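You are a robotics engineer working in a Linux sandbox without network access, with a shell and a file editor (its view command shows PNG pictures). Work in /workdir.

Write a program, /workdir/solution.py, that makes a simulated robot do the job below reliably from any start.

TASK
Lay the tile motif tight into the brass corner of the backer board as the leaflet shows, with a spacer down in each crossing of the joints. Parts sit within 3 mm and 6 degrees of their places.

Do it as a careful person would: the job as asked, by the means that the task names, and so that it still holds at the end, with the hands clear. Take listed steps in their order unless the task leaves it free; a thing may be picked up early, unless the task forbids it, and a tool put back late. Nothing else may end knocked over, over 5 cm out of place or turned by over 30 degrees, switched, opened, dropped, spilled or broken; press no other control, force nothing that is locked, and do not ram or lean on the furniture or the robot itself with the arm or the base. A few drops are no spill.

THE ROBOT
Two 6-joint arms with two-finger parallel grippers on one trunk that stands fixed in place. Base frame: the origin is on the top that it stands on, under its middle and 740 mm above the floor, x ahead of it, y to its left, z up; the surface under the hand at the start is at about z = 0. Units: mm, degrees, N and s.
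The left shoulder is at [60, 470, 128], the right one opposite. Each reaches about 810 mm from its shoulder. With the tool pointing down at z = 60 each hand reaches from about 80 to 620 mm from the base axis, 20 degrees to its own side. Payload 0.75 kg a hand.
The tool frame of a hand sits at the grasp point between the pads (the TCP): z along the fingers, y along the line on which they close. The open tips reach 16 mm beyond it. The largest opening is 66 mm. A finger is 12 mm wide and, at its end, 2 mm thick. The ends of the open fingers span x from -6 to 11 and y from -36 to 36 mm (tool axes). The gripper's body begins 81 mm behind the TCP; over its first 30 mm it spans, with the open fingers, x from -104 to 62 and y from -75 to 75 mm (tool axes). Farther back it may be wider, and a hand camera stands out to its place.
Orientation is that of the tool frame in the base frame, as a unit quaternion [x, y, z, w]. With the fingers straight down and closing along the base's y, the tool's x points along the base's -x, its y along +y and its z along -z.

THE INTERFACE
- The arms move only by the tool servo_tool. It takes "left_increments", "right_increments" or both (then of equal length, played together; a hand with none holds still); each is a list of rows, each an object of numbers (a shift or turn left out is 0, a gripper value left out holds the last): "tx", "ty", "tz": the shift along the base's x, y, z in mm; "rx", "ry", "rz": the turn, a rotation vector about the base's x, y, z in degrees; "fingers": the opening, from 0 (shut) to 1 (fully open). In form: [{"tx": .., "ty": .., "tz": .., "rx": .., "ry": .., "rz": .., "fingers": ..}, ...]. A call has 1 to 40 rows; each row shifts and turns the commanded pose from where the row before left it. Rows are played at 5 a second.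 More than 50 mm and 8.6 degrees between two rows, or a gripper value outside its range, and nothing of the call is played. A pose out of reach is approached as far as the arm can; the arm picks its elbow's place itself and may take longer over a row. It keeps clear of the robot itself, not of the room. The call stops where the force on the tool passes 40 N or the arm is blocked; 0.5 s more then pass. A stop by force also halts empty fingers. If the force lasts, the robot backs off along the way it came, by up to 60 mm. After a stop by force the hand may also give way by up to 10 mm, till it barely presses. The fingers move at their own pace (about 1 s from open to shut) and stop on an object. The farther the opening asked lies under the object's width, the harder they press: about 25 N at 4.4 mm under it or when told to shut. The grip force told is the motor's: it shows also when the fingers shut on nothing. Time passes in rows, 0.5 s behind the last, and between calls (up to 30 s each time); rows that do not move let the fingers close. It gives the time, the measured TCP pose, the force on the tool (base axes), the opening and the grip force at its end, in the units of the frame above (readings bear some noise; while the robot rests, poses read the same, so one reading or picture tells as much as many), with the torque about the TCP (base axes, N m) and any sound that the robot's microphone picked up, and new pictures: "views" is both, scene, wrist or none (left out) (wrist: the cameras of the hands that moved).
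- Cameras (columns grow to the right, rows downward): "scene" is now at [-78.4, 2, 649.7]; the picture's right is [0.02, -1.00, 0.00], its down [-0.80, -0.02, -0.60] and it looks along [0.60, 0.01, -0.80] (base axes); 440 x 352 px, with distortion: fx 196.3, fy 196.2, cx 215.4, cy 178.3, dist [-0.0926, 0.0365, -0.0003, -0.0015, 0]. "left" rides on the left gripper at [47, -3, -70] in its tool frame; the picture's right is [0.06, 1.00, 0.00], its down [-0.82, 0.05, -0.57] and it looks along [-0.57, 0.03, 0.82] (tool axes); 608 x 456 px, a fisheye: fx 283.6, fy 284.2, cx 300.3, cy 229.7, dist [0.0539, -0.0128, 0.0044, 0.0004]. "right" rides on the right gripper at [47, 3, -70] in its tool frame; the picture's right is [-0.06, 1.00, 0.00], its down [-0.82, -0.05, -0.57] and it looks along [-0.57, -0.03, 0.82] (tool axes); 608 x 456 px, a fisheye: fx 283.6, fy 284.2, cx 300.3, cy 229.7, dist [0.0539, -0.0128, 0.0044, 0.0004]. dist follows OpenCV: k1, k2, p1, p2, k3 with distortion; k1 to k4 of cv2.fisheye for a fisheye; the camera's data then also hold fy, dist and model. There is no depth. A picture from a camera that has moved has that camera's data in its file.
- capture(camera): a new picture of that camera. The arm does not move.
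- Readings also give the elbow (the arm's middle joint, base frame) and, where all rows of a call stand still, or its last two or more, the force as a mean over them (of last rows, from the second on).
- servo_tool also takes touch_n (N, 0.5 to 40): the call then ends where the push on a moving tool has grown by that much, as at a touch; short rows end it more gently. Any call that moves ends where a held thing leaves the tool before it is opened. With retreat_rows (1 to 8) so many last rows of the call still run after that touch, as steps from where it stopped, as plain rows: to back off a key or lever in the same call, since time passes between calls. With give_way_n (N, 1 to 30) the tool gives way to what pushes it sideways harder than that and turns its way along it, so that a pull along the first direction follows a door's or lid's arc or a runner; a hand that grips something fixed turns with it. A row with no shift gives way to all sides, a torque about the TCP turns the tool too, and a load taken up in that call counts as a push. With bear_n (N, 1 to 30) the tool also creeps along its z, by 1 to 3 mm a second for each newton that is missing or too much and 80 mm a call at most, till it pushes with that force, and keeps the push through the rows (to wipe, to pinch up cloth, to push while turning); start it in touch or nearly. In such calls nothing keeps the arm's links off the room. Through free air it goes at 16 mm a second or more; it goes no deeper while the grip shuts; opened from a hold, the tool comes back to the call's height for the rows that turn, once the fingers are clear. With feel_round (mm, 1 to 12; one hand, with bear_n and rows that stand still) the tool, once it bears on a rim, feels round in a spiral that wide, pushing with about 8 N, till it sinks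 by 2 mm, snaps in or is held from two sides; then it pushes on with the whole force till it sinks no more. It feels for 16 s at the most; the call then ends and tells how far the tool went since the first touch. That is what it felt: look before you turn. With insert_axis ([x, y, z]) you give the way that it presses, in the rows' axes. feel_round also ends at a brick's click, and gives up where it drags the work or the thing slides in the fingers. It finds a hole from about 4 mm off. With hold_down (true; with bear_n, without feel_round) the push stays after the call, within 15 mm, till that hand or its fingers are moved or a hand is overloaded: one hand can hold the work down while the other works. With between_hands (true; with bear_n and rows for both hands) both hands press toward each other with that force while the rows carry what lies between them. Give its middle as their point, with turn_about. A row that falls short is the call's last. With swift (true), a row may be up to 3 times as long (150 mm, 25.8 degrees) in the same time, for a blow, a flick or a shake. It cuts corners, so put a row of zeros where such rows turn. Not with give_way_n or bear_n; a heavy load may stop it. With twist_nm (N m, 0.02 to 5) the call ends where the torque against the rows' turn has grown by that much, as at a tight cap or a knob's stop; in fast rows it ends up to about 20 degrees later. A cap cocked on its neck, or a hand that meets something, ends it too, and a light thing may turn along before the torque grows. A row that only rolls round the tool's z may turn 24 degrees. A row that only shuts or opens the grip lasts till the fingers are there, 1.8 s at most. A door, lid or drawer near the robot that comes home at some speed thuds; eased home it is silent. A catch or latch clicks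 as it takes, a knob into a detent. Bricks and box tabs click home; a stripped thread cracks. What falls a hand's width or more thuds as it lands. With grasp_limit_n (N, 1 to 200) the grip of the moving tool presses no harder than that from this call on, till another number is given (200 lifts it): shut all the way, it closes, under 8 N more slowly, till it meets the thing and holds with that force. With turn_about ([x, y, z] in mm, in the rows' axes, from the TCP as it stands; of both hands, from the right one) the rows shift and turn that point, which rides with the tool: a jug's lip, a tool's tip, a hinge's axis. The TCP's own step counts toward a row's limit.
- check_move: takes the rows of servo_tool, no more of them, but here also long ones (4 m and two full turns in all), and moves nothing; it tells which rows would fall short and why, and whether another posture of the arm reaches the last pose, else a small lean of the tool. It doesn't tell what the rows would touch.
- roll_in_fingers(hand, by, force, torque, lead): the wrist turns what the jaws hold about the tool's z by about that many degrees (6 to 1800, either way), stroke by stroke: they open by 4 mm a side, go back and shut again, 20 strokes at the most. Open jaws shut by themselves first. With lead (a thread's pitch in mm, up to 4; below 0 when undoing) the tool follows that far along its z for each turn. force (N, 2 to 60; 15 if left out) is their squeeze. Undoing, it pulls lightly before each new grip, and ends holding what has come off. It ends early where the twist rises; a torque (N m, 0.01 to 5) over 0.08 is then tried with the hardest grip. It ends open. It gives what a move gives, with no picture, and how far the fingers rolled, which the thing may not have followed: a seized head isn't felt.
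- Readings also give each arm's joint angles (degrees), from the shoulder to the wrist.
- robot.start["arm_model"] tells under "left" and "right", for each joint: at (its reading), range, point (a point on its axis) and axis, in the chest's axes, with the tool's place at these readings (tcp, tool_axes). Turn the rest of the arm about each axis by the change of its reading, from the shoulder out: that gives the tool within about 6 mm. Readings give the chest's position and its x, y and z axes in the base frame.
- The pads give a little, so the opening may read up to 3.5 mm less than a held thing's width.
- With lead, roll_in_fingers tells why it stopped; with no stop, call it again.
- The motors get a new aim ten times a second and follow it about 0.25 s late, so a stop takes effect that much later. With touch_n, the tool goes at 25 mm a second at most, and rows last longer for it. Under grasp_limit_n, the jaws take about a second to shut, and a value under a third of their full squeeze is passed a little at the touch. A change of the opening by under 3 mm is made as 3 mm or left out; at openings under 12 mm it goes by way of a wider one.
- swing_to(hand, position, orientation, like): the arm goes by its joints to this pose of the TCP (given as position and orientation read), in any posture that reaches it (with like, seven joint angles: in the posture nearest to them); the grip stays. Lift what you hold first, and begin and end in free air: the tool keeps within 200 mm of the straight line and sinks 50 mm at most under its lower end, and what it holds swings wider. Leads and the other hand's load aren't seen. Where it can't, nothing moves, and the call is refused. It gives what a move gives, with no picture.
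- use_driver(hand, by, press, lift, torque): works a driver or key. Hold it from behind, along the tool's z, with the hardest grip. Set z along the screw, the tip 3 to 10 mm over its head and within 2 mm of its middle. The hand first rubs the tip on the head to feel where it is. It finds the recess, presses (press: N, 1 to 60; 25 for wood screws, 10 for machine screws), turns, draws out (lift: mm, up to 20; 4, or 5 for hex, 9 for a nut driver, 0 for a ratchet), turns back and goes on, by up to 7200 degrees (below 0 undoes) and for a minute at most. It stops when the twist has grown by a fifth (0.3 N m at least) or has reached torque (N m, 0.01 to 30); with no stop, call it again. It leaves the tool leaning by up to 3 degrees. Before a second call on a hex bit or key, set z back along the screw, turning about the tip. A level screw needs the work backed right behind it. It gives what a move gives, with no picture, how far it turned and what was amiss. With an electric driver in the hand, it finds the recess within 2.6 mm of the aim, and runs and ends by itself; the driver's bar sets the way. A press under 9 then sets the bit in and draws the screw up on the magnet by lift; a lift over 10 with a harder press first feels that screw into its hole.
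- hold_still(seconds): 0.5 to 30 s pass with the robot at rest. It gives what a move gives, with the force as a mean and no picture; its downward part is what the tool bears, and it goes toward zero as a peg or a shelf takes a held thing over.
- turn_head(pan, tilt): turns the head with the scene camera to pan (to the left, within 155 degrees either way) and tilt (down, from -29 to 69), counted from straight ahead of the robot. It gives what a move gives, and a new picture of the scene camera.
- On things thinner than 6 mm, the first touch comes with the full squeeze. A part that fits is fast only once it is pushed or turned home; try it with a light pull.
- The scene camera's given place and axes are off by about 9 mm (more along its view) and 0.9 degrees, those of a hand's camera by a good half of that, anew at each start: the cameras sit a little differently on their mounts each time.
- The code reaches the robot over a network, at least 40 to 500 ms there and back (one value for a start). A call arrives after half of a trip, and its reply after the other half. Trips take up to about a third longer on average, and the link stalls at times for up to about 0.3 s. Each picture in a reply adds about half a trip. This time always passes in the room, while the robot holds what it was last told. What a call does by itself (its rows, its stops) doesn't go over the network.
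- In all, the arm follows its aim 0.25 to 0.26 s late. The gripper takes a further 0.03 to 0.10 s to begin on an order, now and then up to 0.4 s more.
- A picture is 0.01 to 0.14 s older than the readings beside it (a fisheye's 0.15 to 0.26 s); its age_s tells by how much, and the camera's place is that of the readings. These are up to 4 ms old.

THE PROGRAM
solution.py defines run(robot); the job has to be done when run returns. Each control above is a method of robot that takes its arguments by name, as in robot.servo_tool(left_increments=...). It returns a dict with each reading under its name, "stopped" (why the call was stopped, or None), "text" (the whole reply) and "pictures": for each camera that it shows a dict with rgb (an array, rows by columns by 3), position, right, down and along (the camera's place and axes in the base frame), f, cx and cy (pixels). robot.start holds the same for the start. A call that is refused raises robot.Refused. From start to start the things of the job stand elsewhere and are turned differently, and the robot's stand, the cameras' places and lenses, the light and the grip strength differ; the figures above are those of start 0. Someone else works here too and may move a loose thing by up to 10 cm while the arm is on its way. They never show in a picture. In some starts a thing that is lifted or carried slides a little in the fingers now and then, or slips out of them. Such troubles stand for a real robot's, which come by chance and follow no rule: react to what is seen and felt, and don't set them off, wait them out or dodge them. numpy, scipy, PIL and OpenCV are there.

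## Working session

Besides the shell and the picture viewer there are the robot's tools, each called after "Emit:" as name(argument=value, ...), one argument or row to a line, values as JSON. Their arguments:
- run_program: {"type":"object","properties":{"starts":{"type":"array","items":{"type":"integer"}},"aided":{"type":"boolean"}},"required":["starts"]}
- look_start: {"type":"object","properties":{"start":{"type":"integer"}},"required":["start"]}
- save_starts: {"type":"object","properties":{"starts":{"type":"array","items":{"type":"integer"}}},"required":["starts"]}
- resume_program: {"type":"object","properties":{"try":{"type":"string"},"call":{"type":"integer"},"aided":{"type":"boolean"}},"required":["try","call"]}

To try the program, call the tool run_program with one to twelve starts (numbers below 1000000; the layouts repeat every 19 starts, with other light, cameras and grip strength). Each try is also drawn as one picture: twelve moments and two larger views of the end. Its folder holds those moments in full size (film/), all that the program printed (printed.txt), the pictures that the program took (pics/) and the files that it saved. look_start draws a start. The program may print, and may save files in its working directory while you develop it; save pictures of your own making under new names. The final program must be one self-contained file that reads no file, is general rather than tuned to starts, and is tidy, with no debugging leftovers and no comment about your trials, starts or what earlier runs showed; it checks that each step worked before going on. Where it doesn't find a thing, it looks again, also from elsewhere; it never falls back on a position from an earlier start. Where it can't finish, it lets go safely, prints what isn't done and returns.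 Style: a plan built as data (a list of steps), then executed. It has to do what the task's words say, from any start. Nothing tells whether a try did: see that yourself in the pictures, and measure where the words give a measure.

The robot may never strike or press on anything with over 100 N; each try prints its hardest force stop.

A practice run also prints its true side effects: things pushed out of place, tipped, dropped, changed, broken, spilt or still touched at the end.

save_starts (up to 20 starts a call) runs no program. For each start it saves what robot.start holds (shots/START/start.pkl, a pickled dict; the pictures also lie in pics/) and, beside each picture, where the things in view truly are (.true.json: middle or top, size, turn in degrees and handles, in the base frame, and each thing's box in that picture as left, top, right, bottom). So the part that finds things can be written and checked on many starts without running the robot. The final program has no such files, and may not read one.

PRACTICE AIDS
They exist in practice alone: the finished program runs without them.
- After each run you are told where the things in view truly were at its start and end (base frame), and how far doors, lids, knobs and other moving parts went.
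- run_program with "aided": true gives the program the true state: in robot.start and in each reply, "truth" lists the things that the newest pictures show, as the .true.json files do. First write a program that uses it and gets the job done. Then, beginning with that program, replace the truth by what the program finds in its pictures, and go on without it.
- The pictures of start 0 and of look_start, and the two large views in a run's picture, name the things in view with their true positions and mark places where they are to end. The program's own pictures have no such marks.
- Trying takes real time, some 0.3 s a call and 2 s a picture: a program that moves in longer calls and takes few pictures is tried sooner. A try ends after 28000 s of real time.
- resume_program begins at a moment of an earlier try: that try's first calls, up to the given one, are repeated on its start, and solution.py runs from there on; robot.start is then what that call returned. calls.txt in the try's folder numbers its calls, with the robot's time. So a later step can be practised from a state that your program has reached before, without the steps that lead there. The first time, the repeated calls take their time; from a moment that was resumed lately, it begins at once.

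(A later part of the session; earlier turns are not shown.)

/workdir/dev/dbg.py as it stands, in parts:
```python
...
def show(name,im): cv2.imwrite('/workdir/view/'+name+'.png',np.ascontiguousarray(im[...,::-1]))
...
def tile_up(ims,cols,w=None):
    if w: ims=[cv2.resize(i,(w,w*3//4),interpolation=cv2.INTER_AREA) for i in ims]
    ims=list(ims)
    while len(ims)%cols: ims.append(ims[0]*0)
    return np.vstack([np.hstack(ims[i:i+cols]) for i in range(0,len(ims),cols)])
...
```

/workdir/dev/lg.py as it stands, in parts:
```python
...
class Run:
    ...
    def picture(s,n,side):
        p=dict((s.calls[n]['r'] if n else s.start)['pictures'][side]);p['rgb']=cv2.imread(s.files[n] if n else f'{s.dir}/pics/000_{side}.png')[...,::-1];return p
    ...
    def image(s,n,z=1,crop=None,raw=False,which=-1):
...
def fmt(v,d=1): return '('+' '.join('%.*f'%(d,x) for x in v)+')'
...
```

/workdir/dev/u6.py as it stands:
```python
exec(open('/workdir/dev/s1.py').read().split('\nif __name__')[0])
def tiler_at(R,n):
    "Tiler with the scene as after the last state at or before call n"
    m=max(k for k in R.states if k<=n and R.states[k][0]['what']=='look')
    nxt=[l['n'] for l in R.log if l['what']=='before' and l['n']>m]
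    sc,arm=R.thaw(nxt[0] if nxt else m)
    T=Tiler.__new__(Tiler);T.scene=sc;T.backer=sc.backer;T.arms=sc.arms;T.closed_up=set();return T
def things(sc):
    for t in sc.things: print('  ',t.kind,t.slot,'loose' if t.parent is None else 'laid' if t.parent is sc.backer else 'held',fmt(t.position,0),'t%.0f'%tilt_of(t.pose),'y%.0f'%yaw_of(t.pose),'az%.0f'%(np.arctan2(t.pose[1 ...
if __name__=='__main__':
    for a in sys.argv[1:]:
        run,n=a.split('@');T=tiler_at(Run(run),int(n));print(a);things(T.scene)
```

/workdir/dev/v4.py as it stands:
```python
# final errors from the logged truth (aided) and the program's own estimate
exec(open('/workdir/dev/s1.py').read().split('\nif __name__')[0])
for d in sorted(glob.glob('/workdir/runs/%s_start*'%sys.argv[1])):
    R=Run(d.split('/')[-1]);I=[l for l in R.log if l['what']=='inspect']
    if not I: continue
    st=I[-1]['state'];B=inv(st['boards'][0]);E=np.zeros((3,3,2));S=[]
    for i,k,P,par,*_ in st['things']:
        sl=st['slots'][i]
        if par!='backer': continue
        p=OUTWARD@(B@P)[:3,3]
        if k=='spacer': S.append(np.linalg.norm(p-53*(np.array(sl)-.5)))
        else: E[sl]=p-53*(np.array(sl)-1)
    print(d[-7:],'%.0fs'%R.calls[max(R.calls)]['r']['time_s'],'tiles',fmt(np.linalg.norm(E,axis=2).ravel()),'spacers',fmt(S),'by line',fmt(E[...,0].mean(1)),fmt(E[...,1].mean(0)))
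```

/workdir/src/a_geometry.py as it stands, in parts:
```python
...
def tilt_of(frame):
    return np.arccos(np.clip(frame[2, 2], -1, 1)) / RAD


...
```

Emit:
run_program(
  starts=[70,71,72,73,74,75,76,77,78,79,80,81],
  aided=false,
)

```text
start 70: the program ran to its end; ended at 852 s after 389 calls; force stops 0; side effects: none; picture: runs/016_start70/film.png
truly, at the start (base frame, mm): backer board middle [340.0, 85.0, 18.0], turned -90.0 degrees; corner tile middle [452.0, 270.0, 17.0], turned 43.0 degrees; plain tile middle [467.0, 389.0, 17.0], turned -159.0 degrees; corner tile middle [356.0, 334.0, 17.0], turned -154.0 degrees; plain tile middle [348.0, 250.0, 17.0], turned -113.0 degrees; plain tile middle [295.0, 440.0, 17.0], turned 77.0 degrees; plain tile middle [214.0, -131.0, 29.0], turned -86.0 degrees; corner tile middle [227.0, 307.0, 17.0], turned 72.0 degrees; plain tile middle [225.0, -290.0, 29.0], turned -86.0 degrees; corner tile middle [219.0, -210.0, 29.0], turned 4.0 degrees; tile spacer middle [317.0, -153.0, 29.0], turned -86.0 degrees; tile spacer middle [324.0, -253.0, 29.0], turned -86.0 degrees; tile spacer middle [445.0, -156.0, 13.0], turned -51.0 degrees; tile spacer middle [404.0, -248.0, 29.0], turned -86.0 degrees; spacer parts board middle [289.0, -205.0, 12.0], turned -86.0 degrees; tile parts board middle [354.0, 353.0, 6.0], turned -92.0 degrees
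truly, at the end (base frame, mm): backer board middle [340.0, 85.0, 18.0], turned -90.0 degrees; corner tile middle [393.0, 138.0, 31.0], turned -90.0 degrees; plain tile middle [393.0, 85.0, 31.0], turned 90.0 degrees; corner tile middle [287.0, 138.0, 31.0], turned 0.0 degrees; plain tile middle [340.0, 138.0, 31.0], turned -90.0 degrees; plain tile middle [341.0, 85.0, 31.0], turned 90.0 degrees; plain tile middle [340.0, 32.0, 31.0], turned -90.0 degrees; corner tile middle [393.0, 32.0, 31.0], turned -180.0 degrees; plain tile middle [286.0, 85.0, 31.0], turned 179.0 degrees; corner tile middle [286.0, 32.0, 31.0], turned 90.0 degrees; tile spacer middle [314.0, 111.0, 41.0], turned -177.0 degrees; tile spacer middle [312.0, 58.0, 41.0], turned -180.0 degrees; tile spacer middle [367.0, 111.0, 41.0], turned 0.0 degrees; tile spacer middle [367.0, 58.0, 41.0], turned 180.0 degrees; tile parts board middle [354.0, 353.0, 6.0], turned -92.0 degrees; spacer parts board middle [289.0, -205.0, 12.0], turned -86.0 degrees
lay the corner tile in row 1, column 1: a corner part is not where it was
lay the corner tile in row 1, column 1: a corner part does not get to its place
lay the teal tile in row 3, column 2: a teal part is not where it was
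The motif is laid and its spacers are set.

start 71: the program ran to its end; ended at 901 s after 406 calls; force stops 0; side effects: none; picture: runs/016_start71/film.png
truly, at the start (base frame, mm): backer board middle [340.0, -15.0, 18.0], turned -90.0 degrees; corner tile middle [422.0, 142.0, 17.0], turned -37.0 degrees; plain tile middle [421.0, 273.0, 17.0], turned 8.0 degrees; corner tile middle [286.0, 370.0, 14.0], turned -88.0 degrees; plain tile middle [377.0, 365.0, 16.0], turned -58.0 degrees; plain tile middle [199.0, 338.0, 13.0], turned 91.0 degrees; plain tile middle [280.0, -195.0, 29.0], turned -90.0 degrees; corner tile middle [277.0, 263.0, 17.0], turned 66.0 degrees; plain tile middle [280.0, -355.0, 29.0], turned -90.0 degrees; corner tile middle [280.0, -275.0, 29.0], turned 0.0 degrees; tile spacer middle [382.0, -225.0, 29.0], turned -90.0 degrees; tile spacer middle [382.0, -325.0, 29.0], turned -90.0 degrees; tile spacer middle [462.0, -225.0, 29.0], turned -90.0 degrees; tile spacer middle [470.0, -405.0, 12.0], turned -39.0 degrees; tile parts board middle [350.0, 245.0, 6.0], turned -90.0 degrees; spacer parts board middle [350.0, -275.0, 12.0], turned -90.0 degrees
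truly, at the end (base frame, mm): backer board middle [340.0, -15.0, 18.0], turned -90.0 degrees; corner tile middle [288.0, 38.0, 31.0], turned -1.0 degrees; plain tile middle [287.0, -15.0, 31.0], turned 90.0 degrees; corner tile middle [287.0, -68.0, 31.0], turned 90.0 degrees; plain tile middle [341.0, 38.0, 31.0], turned 0.0 degrees; plain tile middle [340.0, -15.0, 31.0], turned 179.0 degrees; plain tile middle [339.0, -68.0, 31.0], turned -1.0 degrees; corner tile middle [393.0, 38.0, 31.0], turned -90.0 degrees; plain tile middle [393.0, -15.0, 31.0], turned 90.0 degrees; corner tile middle [393.0, -68.0, 31.0], turned -180.0 degrees; tile spacer middle [314.0, 11.0, 41.0], turned -1.0 degrees; tile spacer middle [367.0, 12.0, 41.0], turned 90.0 degrees; tile spacer middle [313.0, -41.0, 41.0], turned -90.0 degrees; tile spacer middle [367.0, -42.0, 41.0], turned -179.0 degrees; spacer parts board middle [350.0, -275.0, 12.0], turned -90.0 degrees; tile parts board middle [350.0, 245.0, 6.0], turned -90.0 degrees
lay the corner tile in row 3, column 1: the left arm stopped short: stopped in row 5 (left hand): the held thing left the tool; the commanded pose is now the measured one
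lay the corner tile in row 3, column 3: the left arm stopped short: stopped in row 5 (left hand): the held thing left the tool; the commanded pose is now the measured one
The motif is laid and its spacers are set.

start 72: the program ran to its end; ended at 759 s after 347 calls; force stops 0; side effects: none; picture: runs/016_start72/film.png
truly, at the start (base frame, mm): backer board middle [240.0, -23.0, 18.0], turned -91.0 degrees; corner tile middle [412.0, 171.0, 17.0], turned -46.0 degrees; plain tile middle [404.0, 366.0, 17.0], turned 43.0 degrees; corner tile middle [309.0, 340.0, 17.0], turned 83.0 degrees; plain tile middle [313.0, 229.0, 17.0], turned -52.0 degrees; plain tile middle [228.0, 335.0, 17.0], turned -179.0 degrees; plain tile middle [280.0, -195.0, 29.0], turned -90.0 degrees; corner tile middle [210.0, 156.0, 17.0], turned -117.0 degrees; plain tile middle [280.0, -355.0, 29.0], turned -90.0 degrees; corner tile middle [280.0, -275.0, 29.0], turned 0.0 degrees; tile spacer middle [382.0, -225.0, 29.0], turned -90.0 degrees; tile spacer middle [386.0, -438.0, 10.0], turned 168.0 degrees; tile spacer middle [462.0, -225.0, 29.0], turned -90.0 degrees; tile spacer middle [462.0, -325.0, 29.0], turned -90.0 degrees; spacer parts board middle [350.0, -275.0, 12.0], turned -90.0 degrees; tile parts board middle [307.0, 254.0, 6.0], turned -89.0 degrees
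truly, at the end (base frame, mm): backer board middle [240.0, -23.0, 18.0], turned -91.0 degrees; corner tile middle [295.0, 30.0, 31.0], turned -91.0 degrees; plain tile middle [187.0, -22.0, 31.0], turned -91.0 degrees; corner tile middle [189.0, 31.0, 31.0], turned -1.0 degrees; plain tile middle [241.0, 31.0, 31.0], turned -91.0 degrees; plain tile middle [240.0, -23.0, 31.0], turned -1.0 degrees; plain tile middle [239.0, -76.0, 31.0], turned 89.0 degrees; corner tile middle [186.0, -75.0, 31.0], turned 89.0 degrees; plain tile middle [294.0, -24.0, 31.0], turned 179.0 degrees; corner tile middle [293.0, -77.0, 31.0], turned 179.0 degrees; tile spacer middle [268.0, 4.0, 41.0], turned 179.0 degrees; tile spacer middle [213.0, -49.0, 41.0], turned -90.0 degrees; tile spacer middle [214.0, 4.0, 41.0], turned -91.0 degrees; tile spacer middle [266.0, -50.0, 41.0], turned 89.0 degrees; spacer parts board middle [350.0, -275.0, 12.0], turned -90.0 degrees; tile parts board middle [307.0, 254.0, 6.0], turned -89.0 degrees
truly, parts that move: cabinet jack lifting plate slides from 0 (shut) to 200 (open) mm: -0 at the start, -0 to -0 on the way, -0 at the end
The motif is laid and its spacers are set.

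start 73: the program ran to its end; ended at 850 s after 353 calls; force stops 0; side effects: none; picture: runs/016_start73/film.png
truly, at the start (base frame, mm): backer board middle [348.0, -20.0, 18.0], turned -93.0 degrees; corner tile middle [409.0, 157.0, 17.0], turned 67.0 degrees; plain tile middle [375.0, 363.0, 17.0], turned 81.0 degrees; corner tile middle [447.0, 321.0, 17.0], turned -134.0 degrees; plain tile middle [336.0, 207.0, 17.0], turned -94.0 degrees; plain tile middle [249.0, 347.0, 17.0], turned 8.0 degrees; plain tile middle [260.0, -210.0, 29.0], turned -95.0 degrees; corner tile middle [240.0, 191.0, 17.0], turned -138.0 degrees; plain tile middle [246.0, -370.0, 29.0], turned -95.0 degrees; corner tile middle [253.0, -290.0, 29.0], turned -5.0 degrees; tile spacer middle [359.0, -249.0, 29.0], turned -95.0 degrees; tile spacer middle [350.0, -349.0, 29.0], turned -95.0 degrees; tile spacer middle [439.0, -257.0, 29.0], turned -95.0 degrees; tile spacer middle [430.0, -356.0, 29.0], turned -95.0 degrees; spacer parts board middle [323.0, -296.0, 12.0], turned -95.0 degrees; tile parts board middle [334.0, 252.0, 6.0], turned -94.0 degrees
truly, at the end (base frame, mm): backer board middle [348.0, -20.0, 18.0], turned -93.0 degrees; corner tile middle [404.0, 30.0, 31.0], turned -93.0 degrees; plain tile middle [294.0, -17.0, 31.0], turned -93.0 degrees; corner tile middle [292.0, -71.0, 31.0], turned 87.0 degrees; plain tile middle [350.0, 33.0, 31.0], turned 87.0 degrees; plain tile middle [348.0, -20.0, 31.0], turned 86.0 degrees; plain tile middle [345.0, -73.0, 31.0], turned -93.0 degrees; corner tile middle [298.0, 35.0, 31.0], turned -3.0 degrees; plain tile middle [401.0, -23.0, 31.0], turned 87.0 degrees; corner tile middle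 [398.0, -76.0, 31.0], turned 178.0 degrees; tile spacer middle [376.0, 5.0, 41.0], turned 87.0 degrees; tile spacer middle [320.0, -45.0, 41.0], turned 87.0 degrees; tile spacer middle [323.0, 8.0, 41.0], turned 177.0 degrees; tile spacer middle [373.0, -48.0, 41.0], turned 87.0 degrees; spacer parts board middle [322.0, -296.0, 12.0], turned -95.0 degrees; tile parts board middle [335.0, 252.0, 6.0], turned -94.0 degrees
truly, parts that move: cabinet jack release button slides from 0 (shut) to 3 (open) mm: -0 at the start, -0 to -0 on the way, -0 at the end
set spacer 4: a spacer part is not where it was
The motif is laid and its spacers are set.

start 74: the program ran to its end; ended at 793 s after 336 calls; force stops 0; side effects: none; picture: runs/016_start74/film.png
truly, at the start (base frame, mm): backer board middle [372.0, -21.0, 18.0], turned -93.0 degrees; corner tile middle [238.0, 207.0, 17.0], turned 79.0 degrees; plain tile middle [369.0, 355.0, 15.0], turned -73.0 degrees; corner tile middle [389.0, 261.0, 17.0], turned 2.0 degrees; plain tile middle [310.0, 201.0, 17.0], turned 153.0 degrees; plain tile middle [412.0, 167.0, 17.0], turned 83.0 degrees; plain tile middle [265.0, -186.0, 29.0], turned -90.0 degrees; corner tile middle [244.0, 365.0, 15.0], turned -136.0 degrees; plain tile middle [265.0, -346.0, 29.0], turned -90.0 degrees; corner tile middle [265.0, -266.0, 29.0], turned 0.0 degrees; tile spacer middle [499.0, -369.0, 10.0], turned -109.0 degrees; tile spacer middle [367.0, -316.0, 29.0], turned -90.0 degrees; tile spacer middle [447.0, -216.0, 29.0], turned -90.0 degrees; tile spacer middle [442.0, -396.0, 13.0], turned -157.0 degrees; tile parts board middle [322.0, 235.0, 6.0], turned -94.0 degrees; spacer parts board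 middle [335.0, -266.0, 12.0], turned -90.0 degrees
truly, at the end (base frame, mm): backer board middle [373.0, -21.0, 18.0], turned -93.0 degrees; corner tile middle [428.0, 30.0, 31.0], turned -93.0 degrees; plain tile middle [319.0, -18.0, 31.0], turned 89.0 degrees; corner tile middle [322.0, 35.0, 31.0], turned -3.0 degrees; plain tile middle [375.0, 33.0, 31.0], turned 177.0 degrees; plain tile middle [373.0, -20.0, 31.0], turned -3.0 degrees; plain tile middle [370.0, -73.0, 31.0], turned -3.0 degrees; corner tile middle [317.0, -71.0, 31.0], turned 87.0 degrees; plain tile middle [425.0, -23.0, 31.0], turned 176.0 degrees; corner tile middle [423.0, -76.0, 31.0], turned 177.0 degrees; tile spacer middle [345.0, -45.0, 41.0], turned 88.0 degrees; tile spacer middle [397.0, -48.0, 41.0], turned 177.0 degrees; tile spacer middle [348.0, 8.0, 41.0], turned -3.0 degrees; tile spacer middle [400.0, 5.0, 41.0], turned -3.0 degrees; spacer parts board middle [335.0, -266.0, 12.0], turned -90.0 degrees; tile parts board middle [322.0, 235.0, 6.0], turned -94.0 degrees
truly, parts that move: cabinet jack release button slides from 0 (shut) to 3 (open) mm: -0 at the start, -0 to -0 on the way, -0 at the end
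The motif is laid and its spacers are set.

start 75: the program ran to its end; ended at 916 s after 353 calls; force stops 0; side effects: none; picture: runs/016_start75/film.png
truly, at the start (base frame, mm): backer board middle [303.0, 76.0, 18.0], turned -176.0 degrees; corner tile middle [383.0, 248.0, 17.0], turned -172.0 degrees; plain tile middle [370.0, 443.0, 17.0], turned 170.0 degrees; corner tile middle [262.0, 458.0, 17.0], turned -57.0 degrees; plain tile middle [238.0, 369.0, 17.0], turned 7.0 degrees; plain tile middle [455.0, 471.0, 14.0], turned -65.0 degrees; plain tile middle [192.0, -138.0, 29.0], turned -82.0 degrees; corner tile middle [239.0, 294.0, 17.0], turned 64.0 degrees; plain tile middle [215.0, -296.0, 29.0], turned -82.0 degrees; corner tile middle [204.0, -217.0, 29.0], turned 8.0 degrees; tile spacer middle [297.0, -153.0, 29.0], turned -82.0 degrees; tile spacer middle [312.0, -252.0, 29.0], turned -82.0 degrees; tile spacer middle [377.0, -141.0, 29.0], turned -82.0 degrees; tile spacer middle [504.0, -254.0, 10.0], turned -80.0 degrees; spacer parts board middle [273.0, -207.0, 12.0], turned -82.0 degrees; tile parts board middle [350.0, 345.0, 6.0], turned -90.0 degrees
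truly, at the end (base frame, mm): backer board middle [303.0, 76.0, 18.0], turned -176.0 degrees; corner tile middle [247.0, 125.0, 31.0], turned 4.0 degrees; plain tile middle [299.0, 129.0, 31.0], turned -85.0 degrees; corner tile middle [360.0, 27.0, 31.0], turned -176.0 degrees; plain tile middle [356.0, 80.0, 31.0], turned -85.0 degrees; plain tile middle [303.0, 76.0, 31.0], turned -86.0 degrees; plain tile middle [251.0, 72.0, 31.0], turned -86.0 degrees; corner tile middle [353.0, 132.0, 31.0], turned -86.0 degrees; plain tile middle [307.0, 23.0, 31.0], turned -175.0 degrees; corner tile middle [255.0, 19.0, 31.0], turned 94.0 degrees; tile spacer middle [332.0, 52.0, 41.0], turned -177.0 degrees; tile spacer middle [328.0, 105.0, 41.0], turned 94.0 degrees; tile spacer middle [279.0, 47.0, 41.0], turned -176.0 degrees; tile spacer middle [275.0, 101.0, 41.0], turned 94.0 degrees; tile parts board middle [350.0, 345.0, 6.0], turned -90.0 degrees; spacer parts board middle [273.0, -207.0, 12.0], turned -82.0 degrees
The motif is laid and its spacers are set.

start 76: the program ran to its end; ended at 705 s after 317 calls; force stops 0; side effects: none; picture: runs/016_start76/film.png
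truly, at the start (base frame, mm): backer board middle [302.0, -24.0, 18.0], turned -179.0 degrees; corner tile middle [386.0, 141.0, 16.0], turned 89.0 degrees; plain tile middle [458.0, 307.0, 17.0], turned -79.0 degrees; corner tile middle [377.0, 323.0, 17.0], turned -71.0 degrees; plain tile middle [463.0, 181.0, 17.0], turned 0.0 degrees; plain tile middle [221.0, 225.0, 17.0], turned 34.0 degrees; plain tile middle [264.0, -191.0, 29.0], turned -89.0 degrees; corner tile middle [224.0, 369.0, 17.0], turned 86.0 degrees; plain tile middle [266.0, -351.0, 29.0], turned -89.0 degrees; corner tile middle [265.0, -271.0, 29.0], turned 1.0 degrees; tile spacer middle [367.0, -219.0, 29.0], turned -89.0 degrees; tile spacer middle [408.0, -398.0, 13.0], turned -128.0 degrees; tile spacer middle [489.0, -240.0, 13.0], turned -134.0 degrees; tile spacer middle [448.0, -318.0, 29.0], turned -89.0 degrees; spacer parts board middle [335.0, -270.0, 12.0], turned -89.0 degrees; tile parts board middle [332.0, 258.0, 6.0], turned -90.0 degrees
truly, at the end (base frame, mm): backer board middle [302.0, -24.0, 18.0], turned -179.0 degrees; corner tile middle [250.0, -79.0, 31.0], turned 91.0 degrees; plain tile middle [301.0, 29.0, 31.0], turned -179.0 degrees; corner tile middle [249.0, 27.0, 31.0], turned 1.0 degrees; plain tile middle [248.0, -25.0, 31.0], turned -89.0 degrees; plain tile middle [302.0, -24.0, 31.0], turned -89.0 degrees; plain tile middle [355.0, -23.0, 31.0], turned 91.0 degrees; corner tile middle [354.0, 30.0, 31.0], turned -89.0 degrees; plain tile middle [303.0, -78.0, 31.0], turned -179.0 degrees; corner tile middle [357.0, -76.0, 31.0], turned -179.0 degrees; tile spacer middle [329.0, -50.0, 41.0], turned 2.0 degrees; tile spacer middle [328.0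, 3.0, 41.0], turned 91.0 degrees; tile spacer middle [275.0, 2.0, 41.0], turned -89.0 degrees; tile spacer middle [276.0, -51.0, 41.0], turned 1.0 degrees; spacer parts board middle [335.0, -270.0, 12.0], turned -89.0 degrees; tile parts board middle [332.0, 258.0, 6.0], turned -90.0 degrees
truly, parts that move: cabinet jack lifting plate slides from 0 (shut) to 200 (open) mm: -0 at the start, -0 to -0 on the way, -0 at the end; cabinet jack release button slides from 0 (shut) to 3 (open) mm: -0 at the start, -0 to -0 on the way, -0 at the end
The motif is laid and its spacers are set.

start 77: the program ran to its end; ended at 807 s after 339 calls; force stops 0; side effects: none; picture: runs/016_start77/film.png
truly, at the start (base frame, mm): backer board middle [354.0, -21.0, 18.0], turned -89.0 degrees; corner tile middle [248.0, 354.0, 17.0], turned -2.0 degrees; plain tile middle [395.0, 371.0, 14.0], turned -109.0 degrees; corner tile middle [265.0, 279.0, 17.0], turned 65.0 degrees; plain tile middle [344.0, 157.0, 17.0], turned 137.0 degrees; plain tile middle [437.0, 146.0, 17.0], turned 60.0 degrees; plain tile middle [265.0, -196.0, 29.0], turned -96.0 degrees; corner tile middle [204.0, 198.0, 16.0], turned -107.0 degrees; plain tile middle [248.0, -355.0, 29.0], turned -96.0 degrees; corner tile middle [257.0, -276.0, 29.0], turned -6.0 degrees; tile spacer middle [364.0, -237.0, 29.0], turned -96.0 degrees; tile spacer middle [353.0, -336.0, 29.0], turned -96.0 degrees; tile spacer middle [443.0, -246.0, 29.0], turned -96.0 degrees; tile spacer middle [482.0, -305.0, 13.0], turned 19.0 degrees; spacer parts board middle [326.0, -283.0, 12.0], turned -96.0 degrees; tile parts board middle [348.0, 243.0, 6.0], turned -88.0 degrees
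truly, at the end (base frame, mm): backer board middle [354.0, -21.0, 18.0], turned -89.0 degrees; corner tile middle [302.0, -76.0, 31.0], turned 91.0 degrees; plain tile middle [301.0, -23.0, 31.0], turned 92.0 degrees; corner tile middle [406.0, 33.0, 31.0], turned -89.0 degrees; plain tile middle [353.0, 32.0, 31.0], turned -89.0 degrees; plain tile middle [354.0, -21.0, 31.0], turned 2.0 degrees; plain tile middle [355.0, -75.0, 31.0], turned -179.0 degrees; corner tile middle [300.0, 30.0, 31.0], turned 1.0 degrees; plain tile middle [408.0, -20.0, 31.0], turned -179.0 degrees; corner tile middle [409.0, -74.0, 31.0], turned -179.0 degrees; tile spacer middle [327.0, 4.0, 41.0], turned 91.0 degrees; tile spacer middle [382.0, -47.0, 41.0], turned 91.0 degrees; tile spacer middle [328.0, -49.0, 41.0], turned -89.0 degrees; tile spacer middle [380.0, 6.0, 41.0], turned 92.0 degrees; spacer parts board middle [326.0, -283.0, 12.0], turned -96.0 degrees; tile parts board middle [348.0, 243.0, 6.0], turned -88.0 degrees
truly, parts that move: cabinet jack release button slides from 0 (shut) to 3 (open) mm: -0 at the start, -0 to -0 on the way, -0 at the end
The motif is laid and its spacers are set.

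start 78: the program ran to its end; ended at 906 s after 386 calls; force stops 0; side effects: none; picture: runs/016_start78/film.png
truly, at the start (base frame, mm): backer board middle [340.0, -15.0, 18.0], turned -90.0 degrees; corner tile middle [440.0, 200.0, 17.0], turned -90.0 degrees; plain tile middle [457.0, 275.0, 17.0], turned 123.0 degrees; corner tile middle [262.0, 371.0, 14.0], turned -43.0 degrees; plain tile middle [319.0, 168.0, 17.0], turned -132.0 degrees; plain tile middle [248.0, 268.0, 17.0], turned 150.0 degrees; plain tile middle [218.0, -266.0, 29.0], turned -72.0 degrees; corner tile middle [220.0, 143.0, 17.0], turned -51.0 degrees; plain tile middle [266.0, -418.0, 29.0], turned -72.0 degrees; corner tile middle [242.0, -342.0, 29.0], turned 18.0 degrees; tile spacer middle [324.0, -263.0, 29.0], turned -72.0 degrees; tile spacer middle [355.0, -359.0, 29.0], turned -72.0 degrees; tile spacer middle [401.0, -239.0, 29.0], turned -72.0 degrees; tile spacer middle [472.0, -424.0, 13.0], turned -50.0 degrees; tile parts board middle [350.0, 245.0, 6.0], turned -90.0 degrees; spacer parts board middle [309.0, -321.0, 12.0], turned -72.0 degrees
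truly, at the end (base frame, mm): backer board middle [340.0, -15.0, 18.0], turned -90.0 degrees; corner tile middle [287.0, -68.0, 31.0], turned 89.0 degrees; plain tile middle [393.0, -15.0, 31.0], turned 0.0 degrees; corner tile middle [393.0, 38.0, 31.0], turned -90.0 degrees; plain tile middle [340.0, 38.0, 31.0], turned -180.0 degrees; plain tile middle [340.0, -15.0, 31.0], turned -89.0 degrees; plain tile middle [341.0, -69.0, 31.0], turned -89.0 degrees; corner tile middle [287.0, 38.0, 31.0], turned 0.0 degrees; plain tile middle [287.0, -15.0, 31.0], turned -90.0 degrees; corner tile middle [393.0, -68.0, 31.0], turned 180.0 degrees; tile spacer middle [367.0, -41.0, 41.0], turned 0.0 degrees; tile spacer middle [314.0, 12.0, 41.0], turned -179.0 degrees; tile spacer middle [314.0, -42.0, 41.0], turned -1.0 degrees; tile spacer middle [367.0, 12.0, 41.0], turned 90.0 degrees; spacer parts board middle [309.0, -321.0, 12.0], turned -72.0 degrees; tile parts board middle [350.0, 245.0, 6.0], turned -90.0 degrees
truly, parts that move: cabinet jack release button slides from 0 (shut) to 3 (open) mm: -0 at the start, -0 to -0 on the way, -0 at the end
lay the corner tile in row 3, column 1: the left arm stopped short: stopped in row 8 (left hand): the held thing left the tool; the commanded pose is now the measured one
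set spacer 2: a spacer part is not where it was
The motif is laid and its spacers are set.

start 79: the program ran to its end; ended at 1021 s after 404 calls; force stops 0; side effects: none; picture: runs/016_start79/film.png
truly, at the start (base frame, mm): backer board middle [306.0, 43.0, 18.0], turned -95.0 degrees; corner tile middle [384.0, 272.0, 17.0], turned 21.0 degrees; plain tile middle [389.0, 420.0, 14.0], turned 177.0 degrees; corner tile middle [295.0, 385.0, 17.0], turned 101.0 degrees; plain tile middle [228.0, 233.0, 17.0], turned -102.0 degrees; plain tile middle [153.0, 268.0, 15.0], turned -170.0 degrees; plain tile middle [217.0, -146.0, 29.0], turned -88.0 degrees; corner tile middle [375.0, 347.0, 17.0], turned 2.0 degrees; plain tile middle [222.0, -305.0, 29.0], turned -88.0 degrees; corner tile middle [219.0, -225.0, 29.0], turned 2.0 degrees; tile spacer middle [320.0, -172.0, 29.0], turned -88.0 degrees; tile spacer middle [323.0, -272.0, 29.0], turned -88.0 degrees; tile spacer middle [400.0, -170.0, 29.0], turned -88.0 degrees; tile spacer middle [403.0, -270.0, 29.0], turned -88.0 degrees; spacer parts board middle [289.0, -223.0, 12.0], turned -88.0 degrees; tile parts board middle [300.0, 295.0, 6.0], turned -90.0 degrees
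truly, at the end (base frame, mm): backer board middle [306.0, 43.0, 18.0], turned -95.0 degrees; corner tile middle [249.0, -5.0, 31.0], turned 85.0 degrees; plain tile middle [359.0, 38.0, 31.0], turned 175.0 degrees; corner tile middle [363.0, 92.0, 31.0], turned -95.0 degrees; plain tile middle [310.0, 96.0, 31.0], turned -4.0 degrees; plain tile middle [306.0, 43.0, 31.0], turned 85.0 degrees; plain tile middle [301.0, -11.0, 31.0], turned -95.0 degrees; corner tile middle [257.0, 100.0, 31.0], turned -5.0 degrees; plain tile middle [252.0, 47.0, 31.0], turned 87.0 degrees; corner tile middle [354.0, -14.0, 31.0], turned 176.0 degrees; tile spacer middle [335.0, 68.0, 41.0], turned -4.0 degrees; tile spacer middle [330.0, 14.0, 41.0], turned -4.0 degrees; tile spacer middle [277.0, 19.0, 41.0], turned -5.0 degrees; tile spacer middle [281.0, 71.0, 41.0], turned -4.0 degrees; tile parts board middle [300.0, 295.0, 6.0], turned -90.0 degrees; spacer parts board middle [289.0, -224.0, 12.0], turned -88.0 degrees
lay the corner tile in row 1, column 1: a corner part is not where it was
lay the teal tile in row 1, column 2: a teal tile does not lie as it did
set spacer 1: a spacer part is not where it was
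The motif is laid and its spacers are set.

start 80: the program ran to its end; ended at 1012 s after 401 calls; force stops 1, the hardest at 46 N; side effects: none; picture: runs/016_start80/film.png
truly, at the start (base frame, mm): backer board middle [318.0, -81.0, 18.0], turned -89.0 degrees; corner tile middle [434.0, 197.0, 17.0], turned -17.0 degrees; plain tile middle [470.0, 315.0, 15.0], turned 84.0 degrees; corner tile middle [359.0, 275.0, 17.0], turned -81.0 degrees; plain tile middle [313.0, 181.0, 17.0], turned 75.0 degrees; plain tile middle [270.0, 319.0, 17.0], turned 136.0 degrees; plain tile middle [280.0, -245.0, 29.0], turned -90.0 degrees; corner tile middle [205.0, 142.0, 17.0], turned -42.0 degrees; plain tile middle [280.0, -405.0, 29.0], turned -90.0 degrees; corner tile middle [280.0, -325.0, 29.0], turned 0.0 degrees; tile spacer middle [382.0, -275.0, 29.0], turned -90.0 degrees; tile spacer middle [381.0, -453.0, 12.0], turned 56.0 degrees; tile spacer middle [571.0, -422.0, 10.0], turned 91.0 degrees; tile spacer middle [503.0, -332.0, 13.0], turned 125.0 degrees; tile parts board middle [344.0, 202.0, 6.0], turned -94.0 degrees; spacer parts board middle [350.0, -325.0, 12.0], turned -90.0 degrees
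truly, at the end (base frame, mm): backer board middle [318.0, -81.0, 18.0], turned -89.0 degrees; corner tile middle [370.0, -27.0, 31.0], turned -89.0 degrees; plain tile middle [265.0, -83.0, 31.0], turned 2.0 degrees; corner tile middle [263.0, -29.0, 31.0], turned 1.0 degrees; plain tile middle [317.0, -28.0, 31.0], turned 91.0 degrees; plain tile middle [319.0, -81.0, 31.0], turned -178.0 degrees; plain tile middle [320.0, -134.0, 31.0], turned -178.0 degrees; corner tile middle [373.0, -133.0, 31.0], turned -179.0 degrees; plain tile middle [372.0, -79.0, 31.0], turned 91.0 degrees; corner tile middle [267.0, -135.0, 31.0], turned 91.0 degrees; tile spacer middle [346.0, -107.0, 41.0], turned 2.0 degrees; tile spacer middle [291.0, -56.0, 41.0], turned -87.0 degrees; tile spacer middle [293.0, -108.0, 41.0], turned -88.0 degrees; tile spacer middle [344.0, -54.0, 41.0], turned 92.0 degrees; spacer parts board middle [350.0, -325.0, 12.0], turned -90.0 degrees; cabinet jack release button middle [200.0, 664.0, 85.0], slid to -0.0 (shut 0.0, open 3.0)
truly, parts that move: cabinet jack release button slides from 0 (shut) to 3 (open) mm: -0 at the start, -0 to -0 on the way, -0 at the end; cabinet jack lifting plate slides from 0 (shut) to 200 (open) mm: -0 at the start, -0 to -0 on the way, -0 at the end; cabinet jack pump lever turns from 0 (shut) to 10 (open) degrees: -0 at the start, -0 to -0 on the way, -0 at the end
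lay the yellow tile in row 2, column 2: the left arm stopped short: stopped in row 6 (left hand): the held thing left the tool; the commanded pose is now the measured one
set spacer 3: the left arm stopped short: stopped in row 10 (left hand): the force on the tool passed its limit at 46 N (the readings are from after the stop); the commanded pose is now the measured one
set spacer 3: a spacer part is not where it was
The motif is laid and its spacers are set.

start 81: the program ran to its end; ended at 766 s after 347 calls; force stops 0; side effects: none; picture: runs/016_start81/film.png
truly, at the start (base frame, mm): backer board middle [322.0, -6.0, 18.0], turned -87.0 degrees; corner tile middle [392.0, 217.0, 17.0], turned -88.0 degrees; plain tile middle [238.0, 176.0, 17.0], turned 20.0 degrees; corner tile middle [309.0, 343.0, 17.0], turned 66.0 degrees; plain tile middle [321.0, 196.0, 17.0], turned -176.0 degrees; plain tile middle [201.0, 274.0, 15.0], turned -36.0 degrees; plain tile middle [209.0, -223.0, 29.0], turned -79.0 degrees; corner tile middle [396.0, 370.0, 14.0], turned 106.0 degrees; plain tile middle [238.0, -380.0, 29.0], turned -79.0 degrees; corner tile middle [223.0, -302.0, 29.0], turned 11.0 degrees; tile spacer middle [315.0, -234.0, 29.0], turned -79.0 degrees; tile spacer middle [333.0, -332.0, 29.0], turned -79.0 degrees; tile spacer middle [464.0, -227.0, 12.0], turned -15.0 degrees; tile spacer middle [412.0, -317.0, 29.0], turned -79.0 degrees; tile parts board middle [350.0, 245.0, 6.0], turned -90.0 degrees; spacer parts board middle [292.0, -289.0, 12.0], turned -79.0 degrees
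truly, at the end (base frame, mm): backer board middle [322.0, -6.0, 18.0], turned -87.0 degrees; corner tile middle [373.0, 49.0, 31.0], turned -87.0 degrees; plain tile middle [375.0, -4.0, 31.0], turned 2.0 degrees; corner tile middle [272.0, -62.0, 31.0], turned 93.0 degrees; plain tile middle [319.0, 47.0, 31.0], turned -177.0 degrees; plain tile middle [321.0, -6.0, 31.0], turned 93.0 degrees; plain tile middle [325.0, -59.0, 31.0], turned 93.0 degrees; corner tile middle [267.0, 44.0, 31.0], turned 2.0 degrees; plain tile middle [269.0, -8.0, 31.0], turned 3.0 degrees; corner tile middle [378.0, -57.0, 31.0], turned -178.0 degrees; tile spacer middle [347.0, 22.0, 41.0], turned -178.0 degrees; tile spacer middle [350.0, -31.0, 41.0], turned -88.0 degrees; tile spacer middle [297.0, -34.0, 41.0], turned -87.0 degrees; tile spacer middle [294.0, 19.0, 41.0], turned -88.0 degrees; spacer parts board middle [292.0, -289.0, 12.0], turned -79.0 degrees; tile parts board middle [350.0, 245.0, 6.0], turned -90.0 degrees
truly, parts that move: cabinet jack release button slides from 0 (shut) to 3 (open) mm: -0 at the start, -0 to -0 on the way, -0 at the end
The motif is laid and its spacers are set.
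```

```bash
cd /workdir; cp -r src old/src_016; ls runs/016_start80; python3 dev/v4.py 016 | cut -c1-200; python3 dev/lg.py tb 016 | cut -c1-230
```

```text
calls.txt
film
film.png
log.pkl
pics
printed.txt
solution.py
start70 852s tiles (1.2 1.1 0.9 1.1 1.2 0.4 0.5 0.1 0.4) spacers (1.5 1.2 1.1 0.3) by line (-1.0 -0.8 0.2) (-0.5 -0.0 0.1)
start71 901s tiles (1.2 0.4 0.3 0.8 0.2 0.9 1.3 0.3 0.1) spacers (0.9 0.4 0.8 0.3) by line (-0.5 0.0 -0.3) (-0.5 -0.0 -0.1)
start72 759s tiles (0.9 0.4 0.7 0.8 0.4 0.2 0.4 0.6 0.2) spacers (0.5 0.3 0.3 0.4) by line (-0.4 0.1 -0.0) (-0.6 0.4 0.3)
start73 850s tiles (0.8 0.5 0.2 0.9 0.2 0.6 0.3 0.9 0.3) spacers (1.1 0.3 0.6 0.1) by line (-0.2 -0.1 0.1) (-0.5 0.0 0.2)
start74 793s tiles (0.9 0.2 0.3 1.1 0.5 0.9 0.7 0.3 0.0) spacers (0.9 0.3 1.0 0.9) by line (-0.3 -0.2 -0.0) (-0.7 -0.1 -0.3)
start75 916s tiles (1.1 0.0 0.2 0.6 0.2 0.2 0.4 0.6 0.5) spacers (0.5 0.5 0.1 0.2) by line (-0.1 0.2 0.1) (-0.5 0.2 -0.2)
start76 705s tiles (1.0 0.5 0.1 0.2 0.3 0.9 0.5 0.2 0.5) spacers (0.4 0.2 0.5 0.6) by line (-0.3 0.3 0.0) (-0.5 0.1 0.1)
start77 807s tiles (1.0 0.5 0.8 0.7 0.1 0.6 0.1 0.7 0.2) spacers (0.6 0.6 0.1 0.4) by line (-0.5 0.0 0.0) (-0.5 0.2 0.4)
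start78 906s tiles (0.9 0.5 0.5 0.9 0.2 0.9 0.2 0.4 0.3) spacers (0.7 0.7 0.6 0.6) by line (-0.4 -0.4 -0.0) (-0.6 -0.2 0.2)
start79 1021s tiles (0.7 0.7 0.4 0.5 0.6 0.7 0.1 0.7 0.5) spacers (1.1 0.7 0.1 0.4) by line (-0.5 -0.0 -0.0) (-0.3 0.5 0.2)
start80 1012s tiles (0.9 0.7 0.6 0.9 0.6 0.7 0.8 0.5 0.4) spacers (0.9 0.7 0.3 0.6) by line (-0.4 -0.3 0.3) (-0.7 -0.1 -0.3)
start81 766s tiles (1.0 0.6 0.8 0.8 0.5 0.3 0.3 0.2 0.3) spacers (0.5 0.9 0.4 0.3) by line (-0.5 0.1 -0.0) (-0.7 -0.3 0.2)
70 13 lay_tile (0, 0)>place_tile (0, 0)>take_tile>find_again a corner part is not where it was
70 40 lay_tile (0, 0)>place_tile (0, 0)>lower 14 a corner part does not get to its place
70 243 lay_tile (2, 1)>place_tile (2, 1)>take_tile>find_again a teal part is not where it was
71 166 lay_tile (2, 0)>place_tile (2, 0)>carry>travel>cruise the left arm stopped short: stopped in row 5 (left hand): the held thing left the tool; the commanded pose is now the measured one
71 248 lay_tile (2, 2)>place_tile (2, 2)>carry>travel>cruise the left arm stopped short: stopped in row 5 (left hand): the held thing left the tool; the commanded pose is now the measured one
73 277 set_spacer (1, 1)>fetch_spacer (1, 1)>study>find_again a spacer part is not where it was
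78 180 lay_tile (2, 0)>place_tile (2, 0)>carry>travel>cruise the left arm stopped short: stopped in row 8 (left hand): the held thing left the tool; the commanded pose is now the measured one
78 299 set_spacer (0, 1)>fetch_spacer (0, 1)>take_spacer>find_again a spacer part is not where it was
79 13 lay_tile (0, 0)>place_tile (0, 0)>take_tile>find_again a corner part is not where it was
79 46 lay_tile (0, 1)>place_tile (0, 1)>take_tile a teal tile does not lie as it did
79 287 set_spacer (0, 0)>fetch_spacer (0, 0)>take_spacer>find_again a spacer part is not where it was
80 115 lay_tile (1, 1)>place_tile (1, 1)>take_tile>close_on the left arm stopped short: stopped in row 6 (left hand): the held thing left the tool; the commanded pose is now the measured one
80 281 set_spacer (1, 0)>fetch_spacer (1, 0)>study>travel>cruise the left arm stopped short: stopped in row 10 (left hand): the force on the tool passed its limit at 46 N (the readings are from after the stop); the commanded pose 
80 292 set_spacer (1, 0)>fetch_spacer (1, 0)>study>find_again a spacer part is not where it was
```

View /workdir/runs/016_start80/film.png

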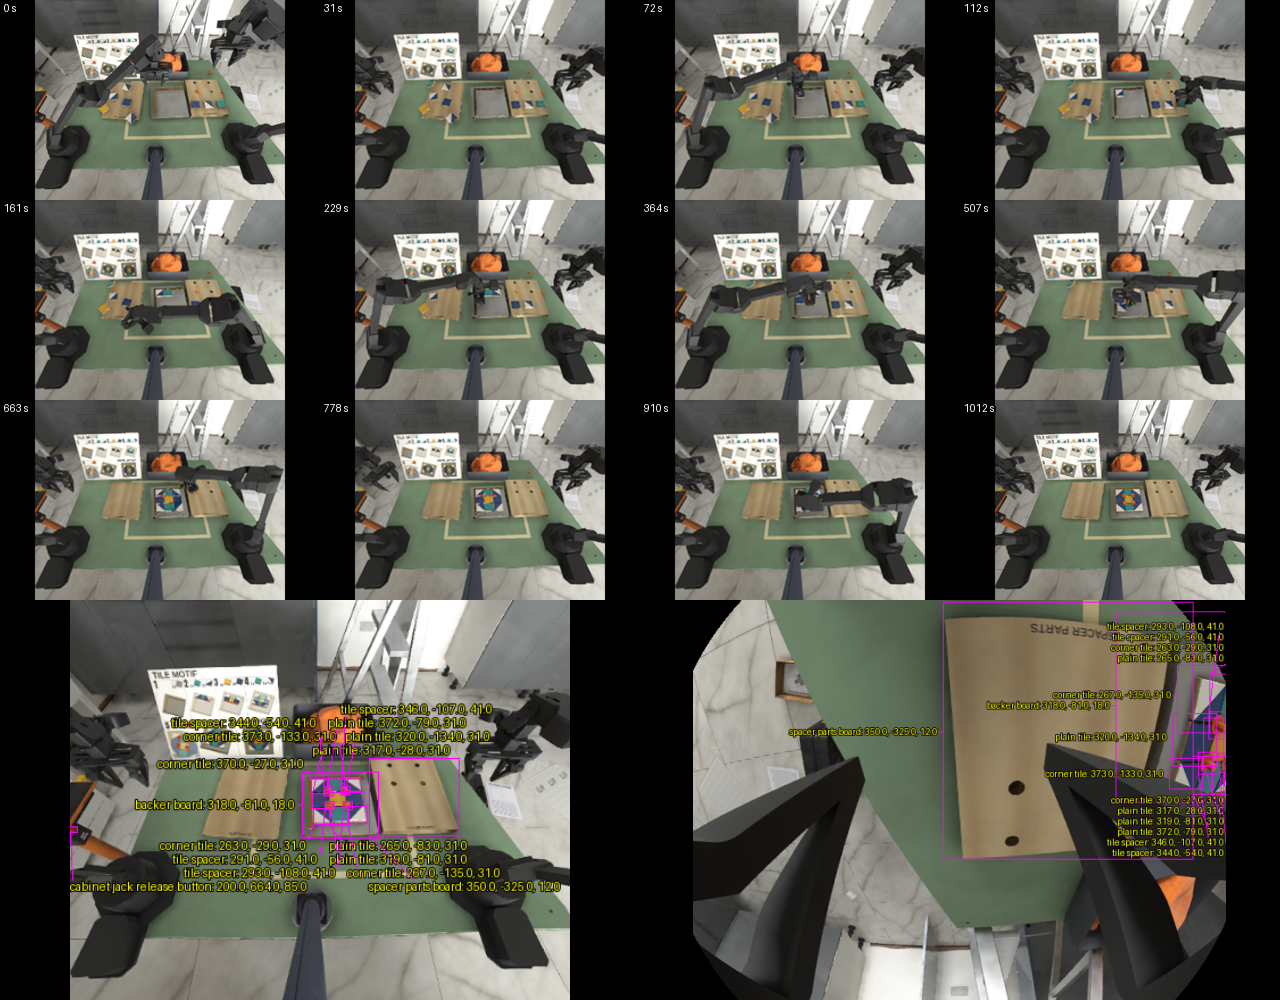

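```bash
cd /workdir; python3 dev/u6.py 016:80@279 | grep -v laid; python3 dev/lg.py tr 016:80 276 294 | cut -c1-200; python3 - <<'EOF'
exec(open('/workdir/dev/u6.py').read().split('\nif __name__')[0])
R=Run('016:80')
seen=set()
for l in R.log:
    if 'state' in l:
        for i,k,P,par,se,ex,m in l['state']['things']:
            if k=='spacer' and i not in seen: seen.add(i);print(l['n'],l['what'],'>'.join(l['stack'])[-60:],fmt(P[:3,3],0),'t%.0f'%tilt_of(P),'m%.2f'%m,se,ex)
for n in (280,281,282): r=R.calls[n]['r'];print(n,r['left_position'],r['left_wrist_force'],r['left_elbow'])
EOF
```

```text
016:80@279
   spacer None loose (227 541 13) t116 y164 az104 m0.74 12/19
   spacer None loose (570 -424 12) t115 y-168 az-174 m0.81 24/30
276 r sink r4 o10.6 g28 F(-3 0 8) tip(26.4 30.6 43.0) B21/40 sp/r(27.0 27.2 36.4) y0.4 t0.1 61/72 m0.89
277 r let_go r2 o21.7 g0 F(-0 1 5) 
278 r let_go r8 o21.7 g0 F(-0 0 -4) tip(28.1 30.9 63.0) B24/97 sp/b(26.7 26.8 36.3) y0.0 t0.7 61/72 m0.89
279 r cruise r15 o65.9 g0 F(1 1 3) tip(346.6 233.8 58.9) B0/0 sp/l(347.4 246.7 12.4) y10.5 t114.9 24/30 m0.81
280 r cruise r13 o65.9 g0 F(5 2 2) 
281 l cruise r11 o64.1 g0 F(0 -6 0) tip(-616.6 -68.9 82.9) B0/0 sp/l(-627.0 -69.7 12.5) y-17.6 t116.0 12/19 m0.74
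   !! the left arm stopped short: stopped in row 10 (left hand): the force on the tool passed its limit at 46 N (the readings are from after the stop); the commanded pose is now the measured one
282 l cruise r10 o65.9 g0 F(-4 1 -4) 
283 r cruise r13 o65.9 g0 F(-5 -6 -2) tip(24.7 -22.0 159.0) B197/199 ye/b(0.1 -0.0 36.0) y-0.2 t0.0 49/49
284 r cruise r10 o65.9 g0 F(4 5 2) tip(202.2 -109.4 159.1) B92/123 co/b(54.2 -54.9 36.0) y-0.1 t0.0 38/39
285 r cruise r8 o65.9 g0 F(-6 -3 -1) tip(215.8 9.1 159.2) B55/65 bl/b(54.4 -0.1 36.0) y-0.5 t0.0 45/46
286 r cruise r8 o65.9 g0 F(-7 -3 -3) tip(216.6 119.0 160.9) B96/99 co/b(54.8 53.3 36.0) y-0.3 t0.0 48/49
287 r cruise r11 o65.9 g0 F(6 2 2) 
288 l cruise r17 o65.9 g0 F(-6 12 -4) tip(-92.7 -20.0 163.6) B218/221 bl/b(-53.4 -0.1 36.0) y-0.3 t0.0 49/49
289 l cruise r13 o65.9 g0 F(3 -6 3) tip(-375.1 -97.5 164.4) B66/70 sp/l(-626.7 -71.4 12.5) y-17.4 t116.0 12/19 m0.74
290 l cruise r8 o65.9 g0 F(-6 2 -2) tip(-382.3 21.5 165.3) B96/97 sp/l(-626.8 -71.8 12.5) y-17.4 t116.0 12/19 m0.74
291 l cruise r8 o65.9 g0 F(-7 3 -3) tip(-381.5 130.8 164.2) B13/13 sp/l(-626.8 -72.4 12.5) y-17.3 t116.0 12/19 m0.74
292 l cruise r16 o65.9 g0 F(9 -6 3) tip(-625.1 -70.7 64.7) B1/2 co/b(-53.3 -53.3 36.0) y0.0 t0.0 0/0
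   !! a spacer part is not where it was
293 l cruise r15 o65.9 g0 F(-4 2 -2) 
294 r cruise r13 o65.9 g0 F(-5 -6 -2) tip(26.5 -21.3 159.6) B197/199 ye/b(-0.1 -0.1 36.0) y0.2 t0.0 48/48
5 update survey>look_from 210 -290 0>update (379 -282 24) t0 m0.95 29 29
6 update survey>look_from 330 -300 0>update (567 -430 12) t117 m0.81 24 30
7 update survey>look_from 440 -300 0>update (496 -343 9) t44 m0.91 25 26
11 update survey>look_from 330 300 0>update (227 541 13) t116 m0.74 12 19
311 update survey>look_from 480 -400 -30>update (375 -456 7) t0 m0.97 25 25
280 [274.8, 441.5, 208.0] [0.9, -0.5, -0.1] [-34.1, 483.8, 419.0]
281 [226.3, 538.4, 98.3] [0.3, -5.5, 0.4] [-45.1, 392.1, 404.2]
282 [272.7, 445.1, 198.8] [-4.4, 1.4, -3.5] [-28.2, 484.0, 421.1]
```

```bash
cd /workdir; python3 dev/lg.py im 016:80@11,281,292,289
```

```text
Traceback (most recent call last):
  File "/workdir/dev/lg.py", line 64, in <module>
    ims+=[R.image(int(n),*((2,100) if 'crop' in cmd else (1,None)),raw='raw' in cmd) for n in ns.split(',')]
          ~~~~~~~^^^^^^^^^^^^^^^^^^^^^^^^^^^^^^^^^^^^^^^^^^^^^^^^^^^^^^^^^^^^^^^^^^^
  File "/workdir/dev/lg.py", line 21, in image
    v,B,T,a=s.scene(n,which);im=cv2.resize(np.clip(v.rgb,0,255).astype('uint8'),None,fx=z,fy=z,interpolation=cv2.INTER_CUBIC)
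            ~~~~~~~^^^^^^^^^
  File "/workdir/dev/lg.py", line 13, in scene
    st=s.states[n][which]['state'];side=[l['side'] for l in s.states[n] if l['side']][0];a=st['arms'][side]
                                        ~~~~~~~~~~~~~~~~~~~~~~~~~~~~~~~~~~~~~~~~~~~~~^^^
IndexError: list index out of range
```

```bash
cd /workdir; python3 - <<'EOF'
exec(open('/workdir/dev/u6.py').read().split('\nif __name__')[0])
R=Run('016:80')
ims=[R.image(11),R.picture(281,'left')['rgb'][::-1,::-1].copy(),R.image(292),R.image(289)]
show('a',tile_up(ims,2))
EOF
```

```text
(no output)
```

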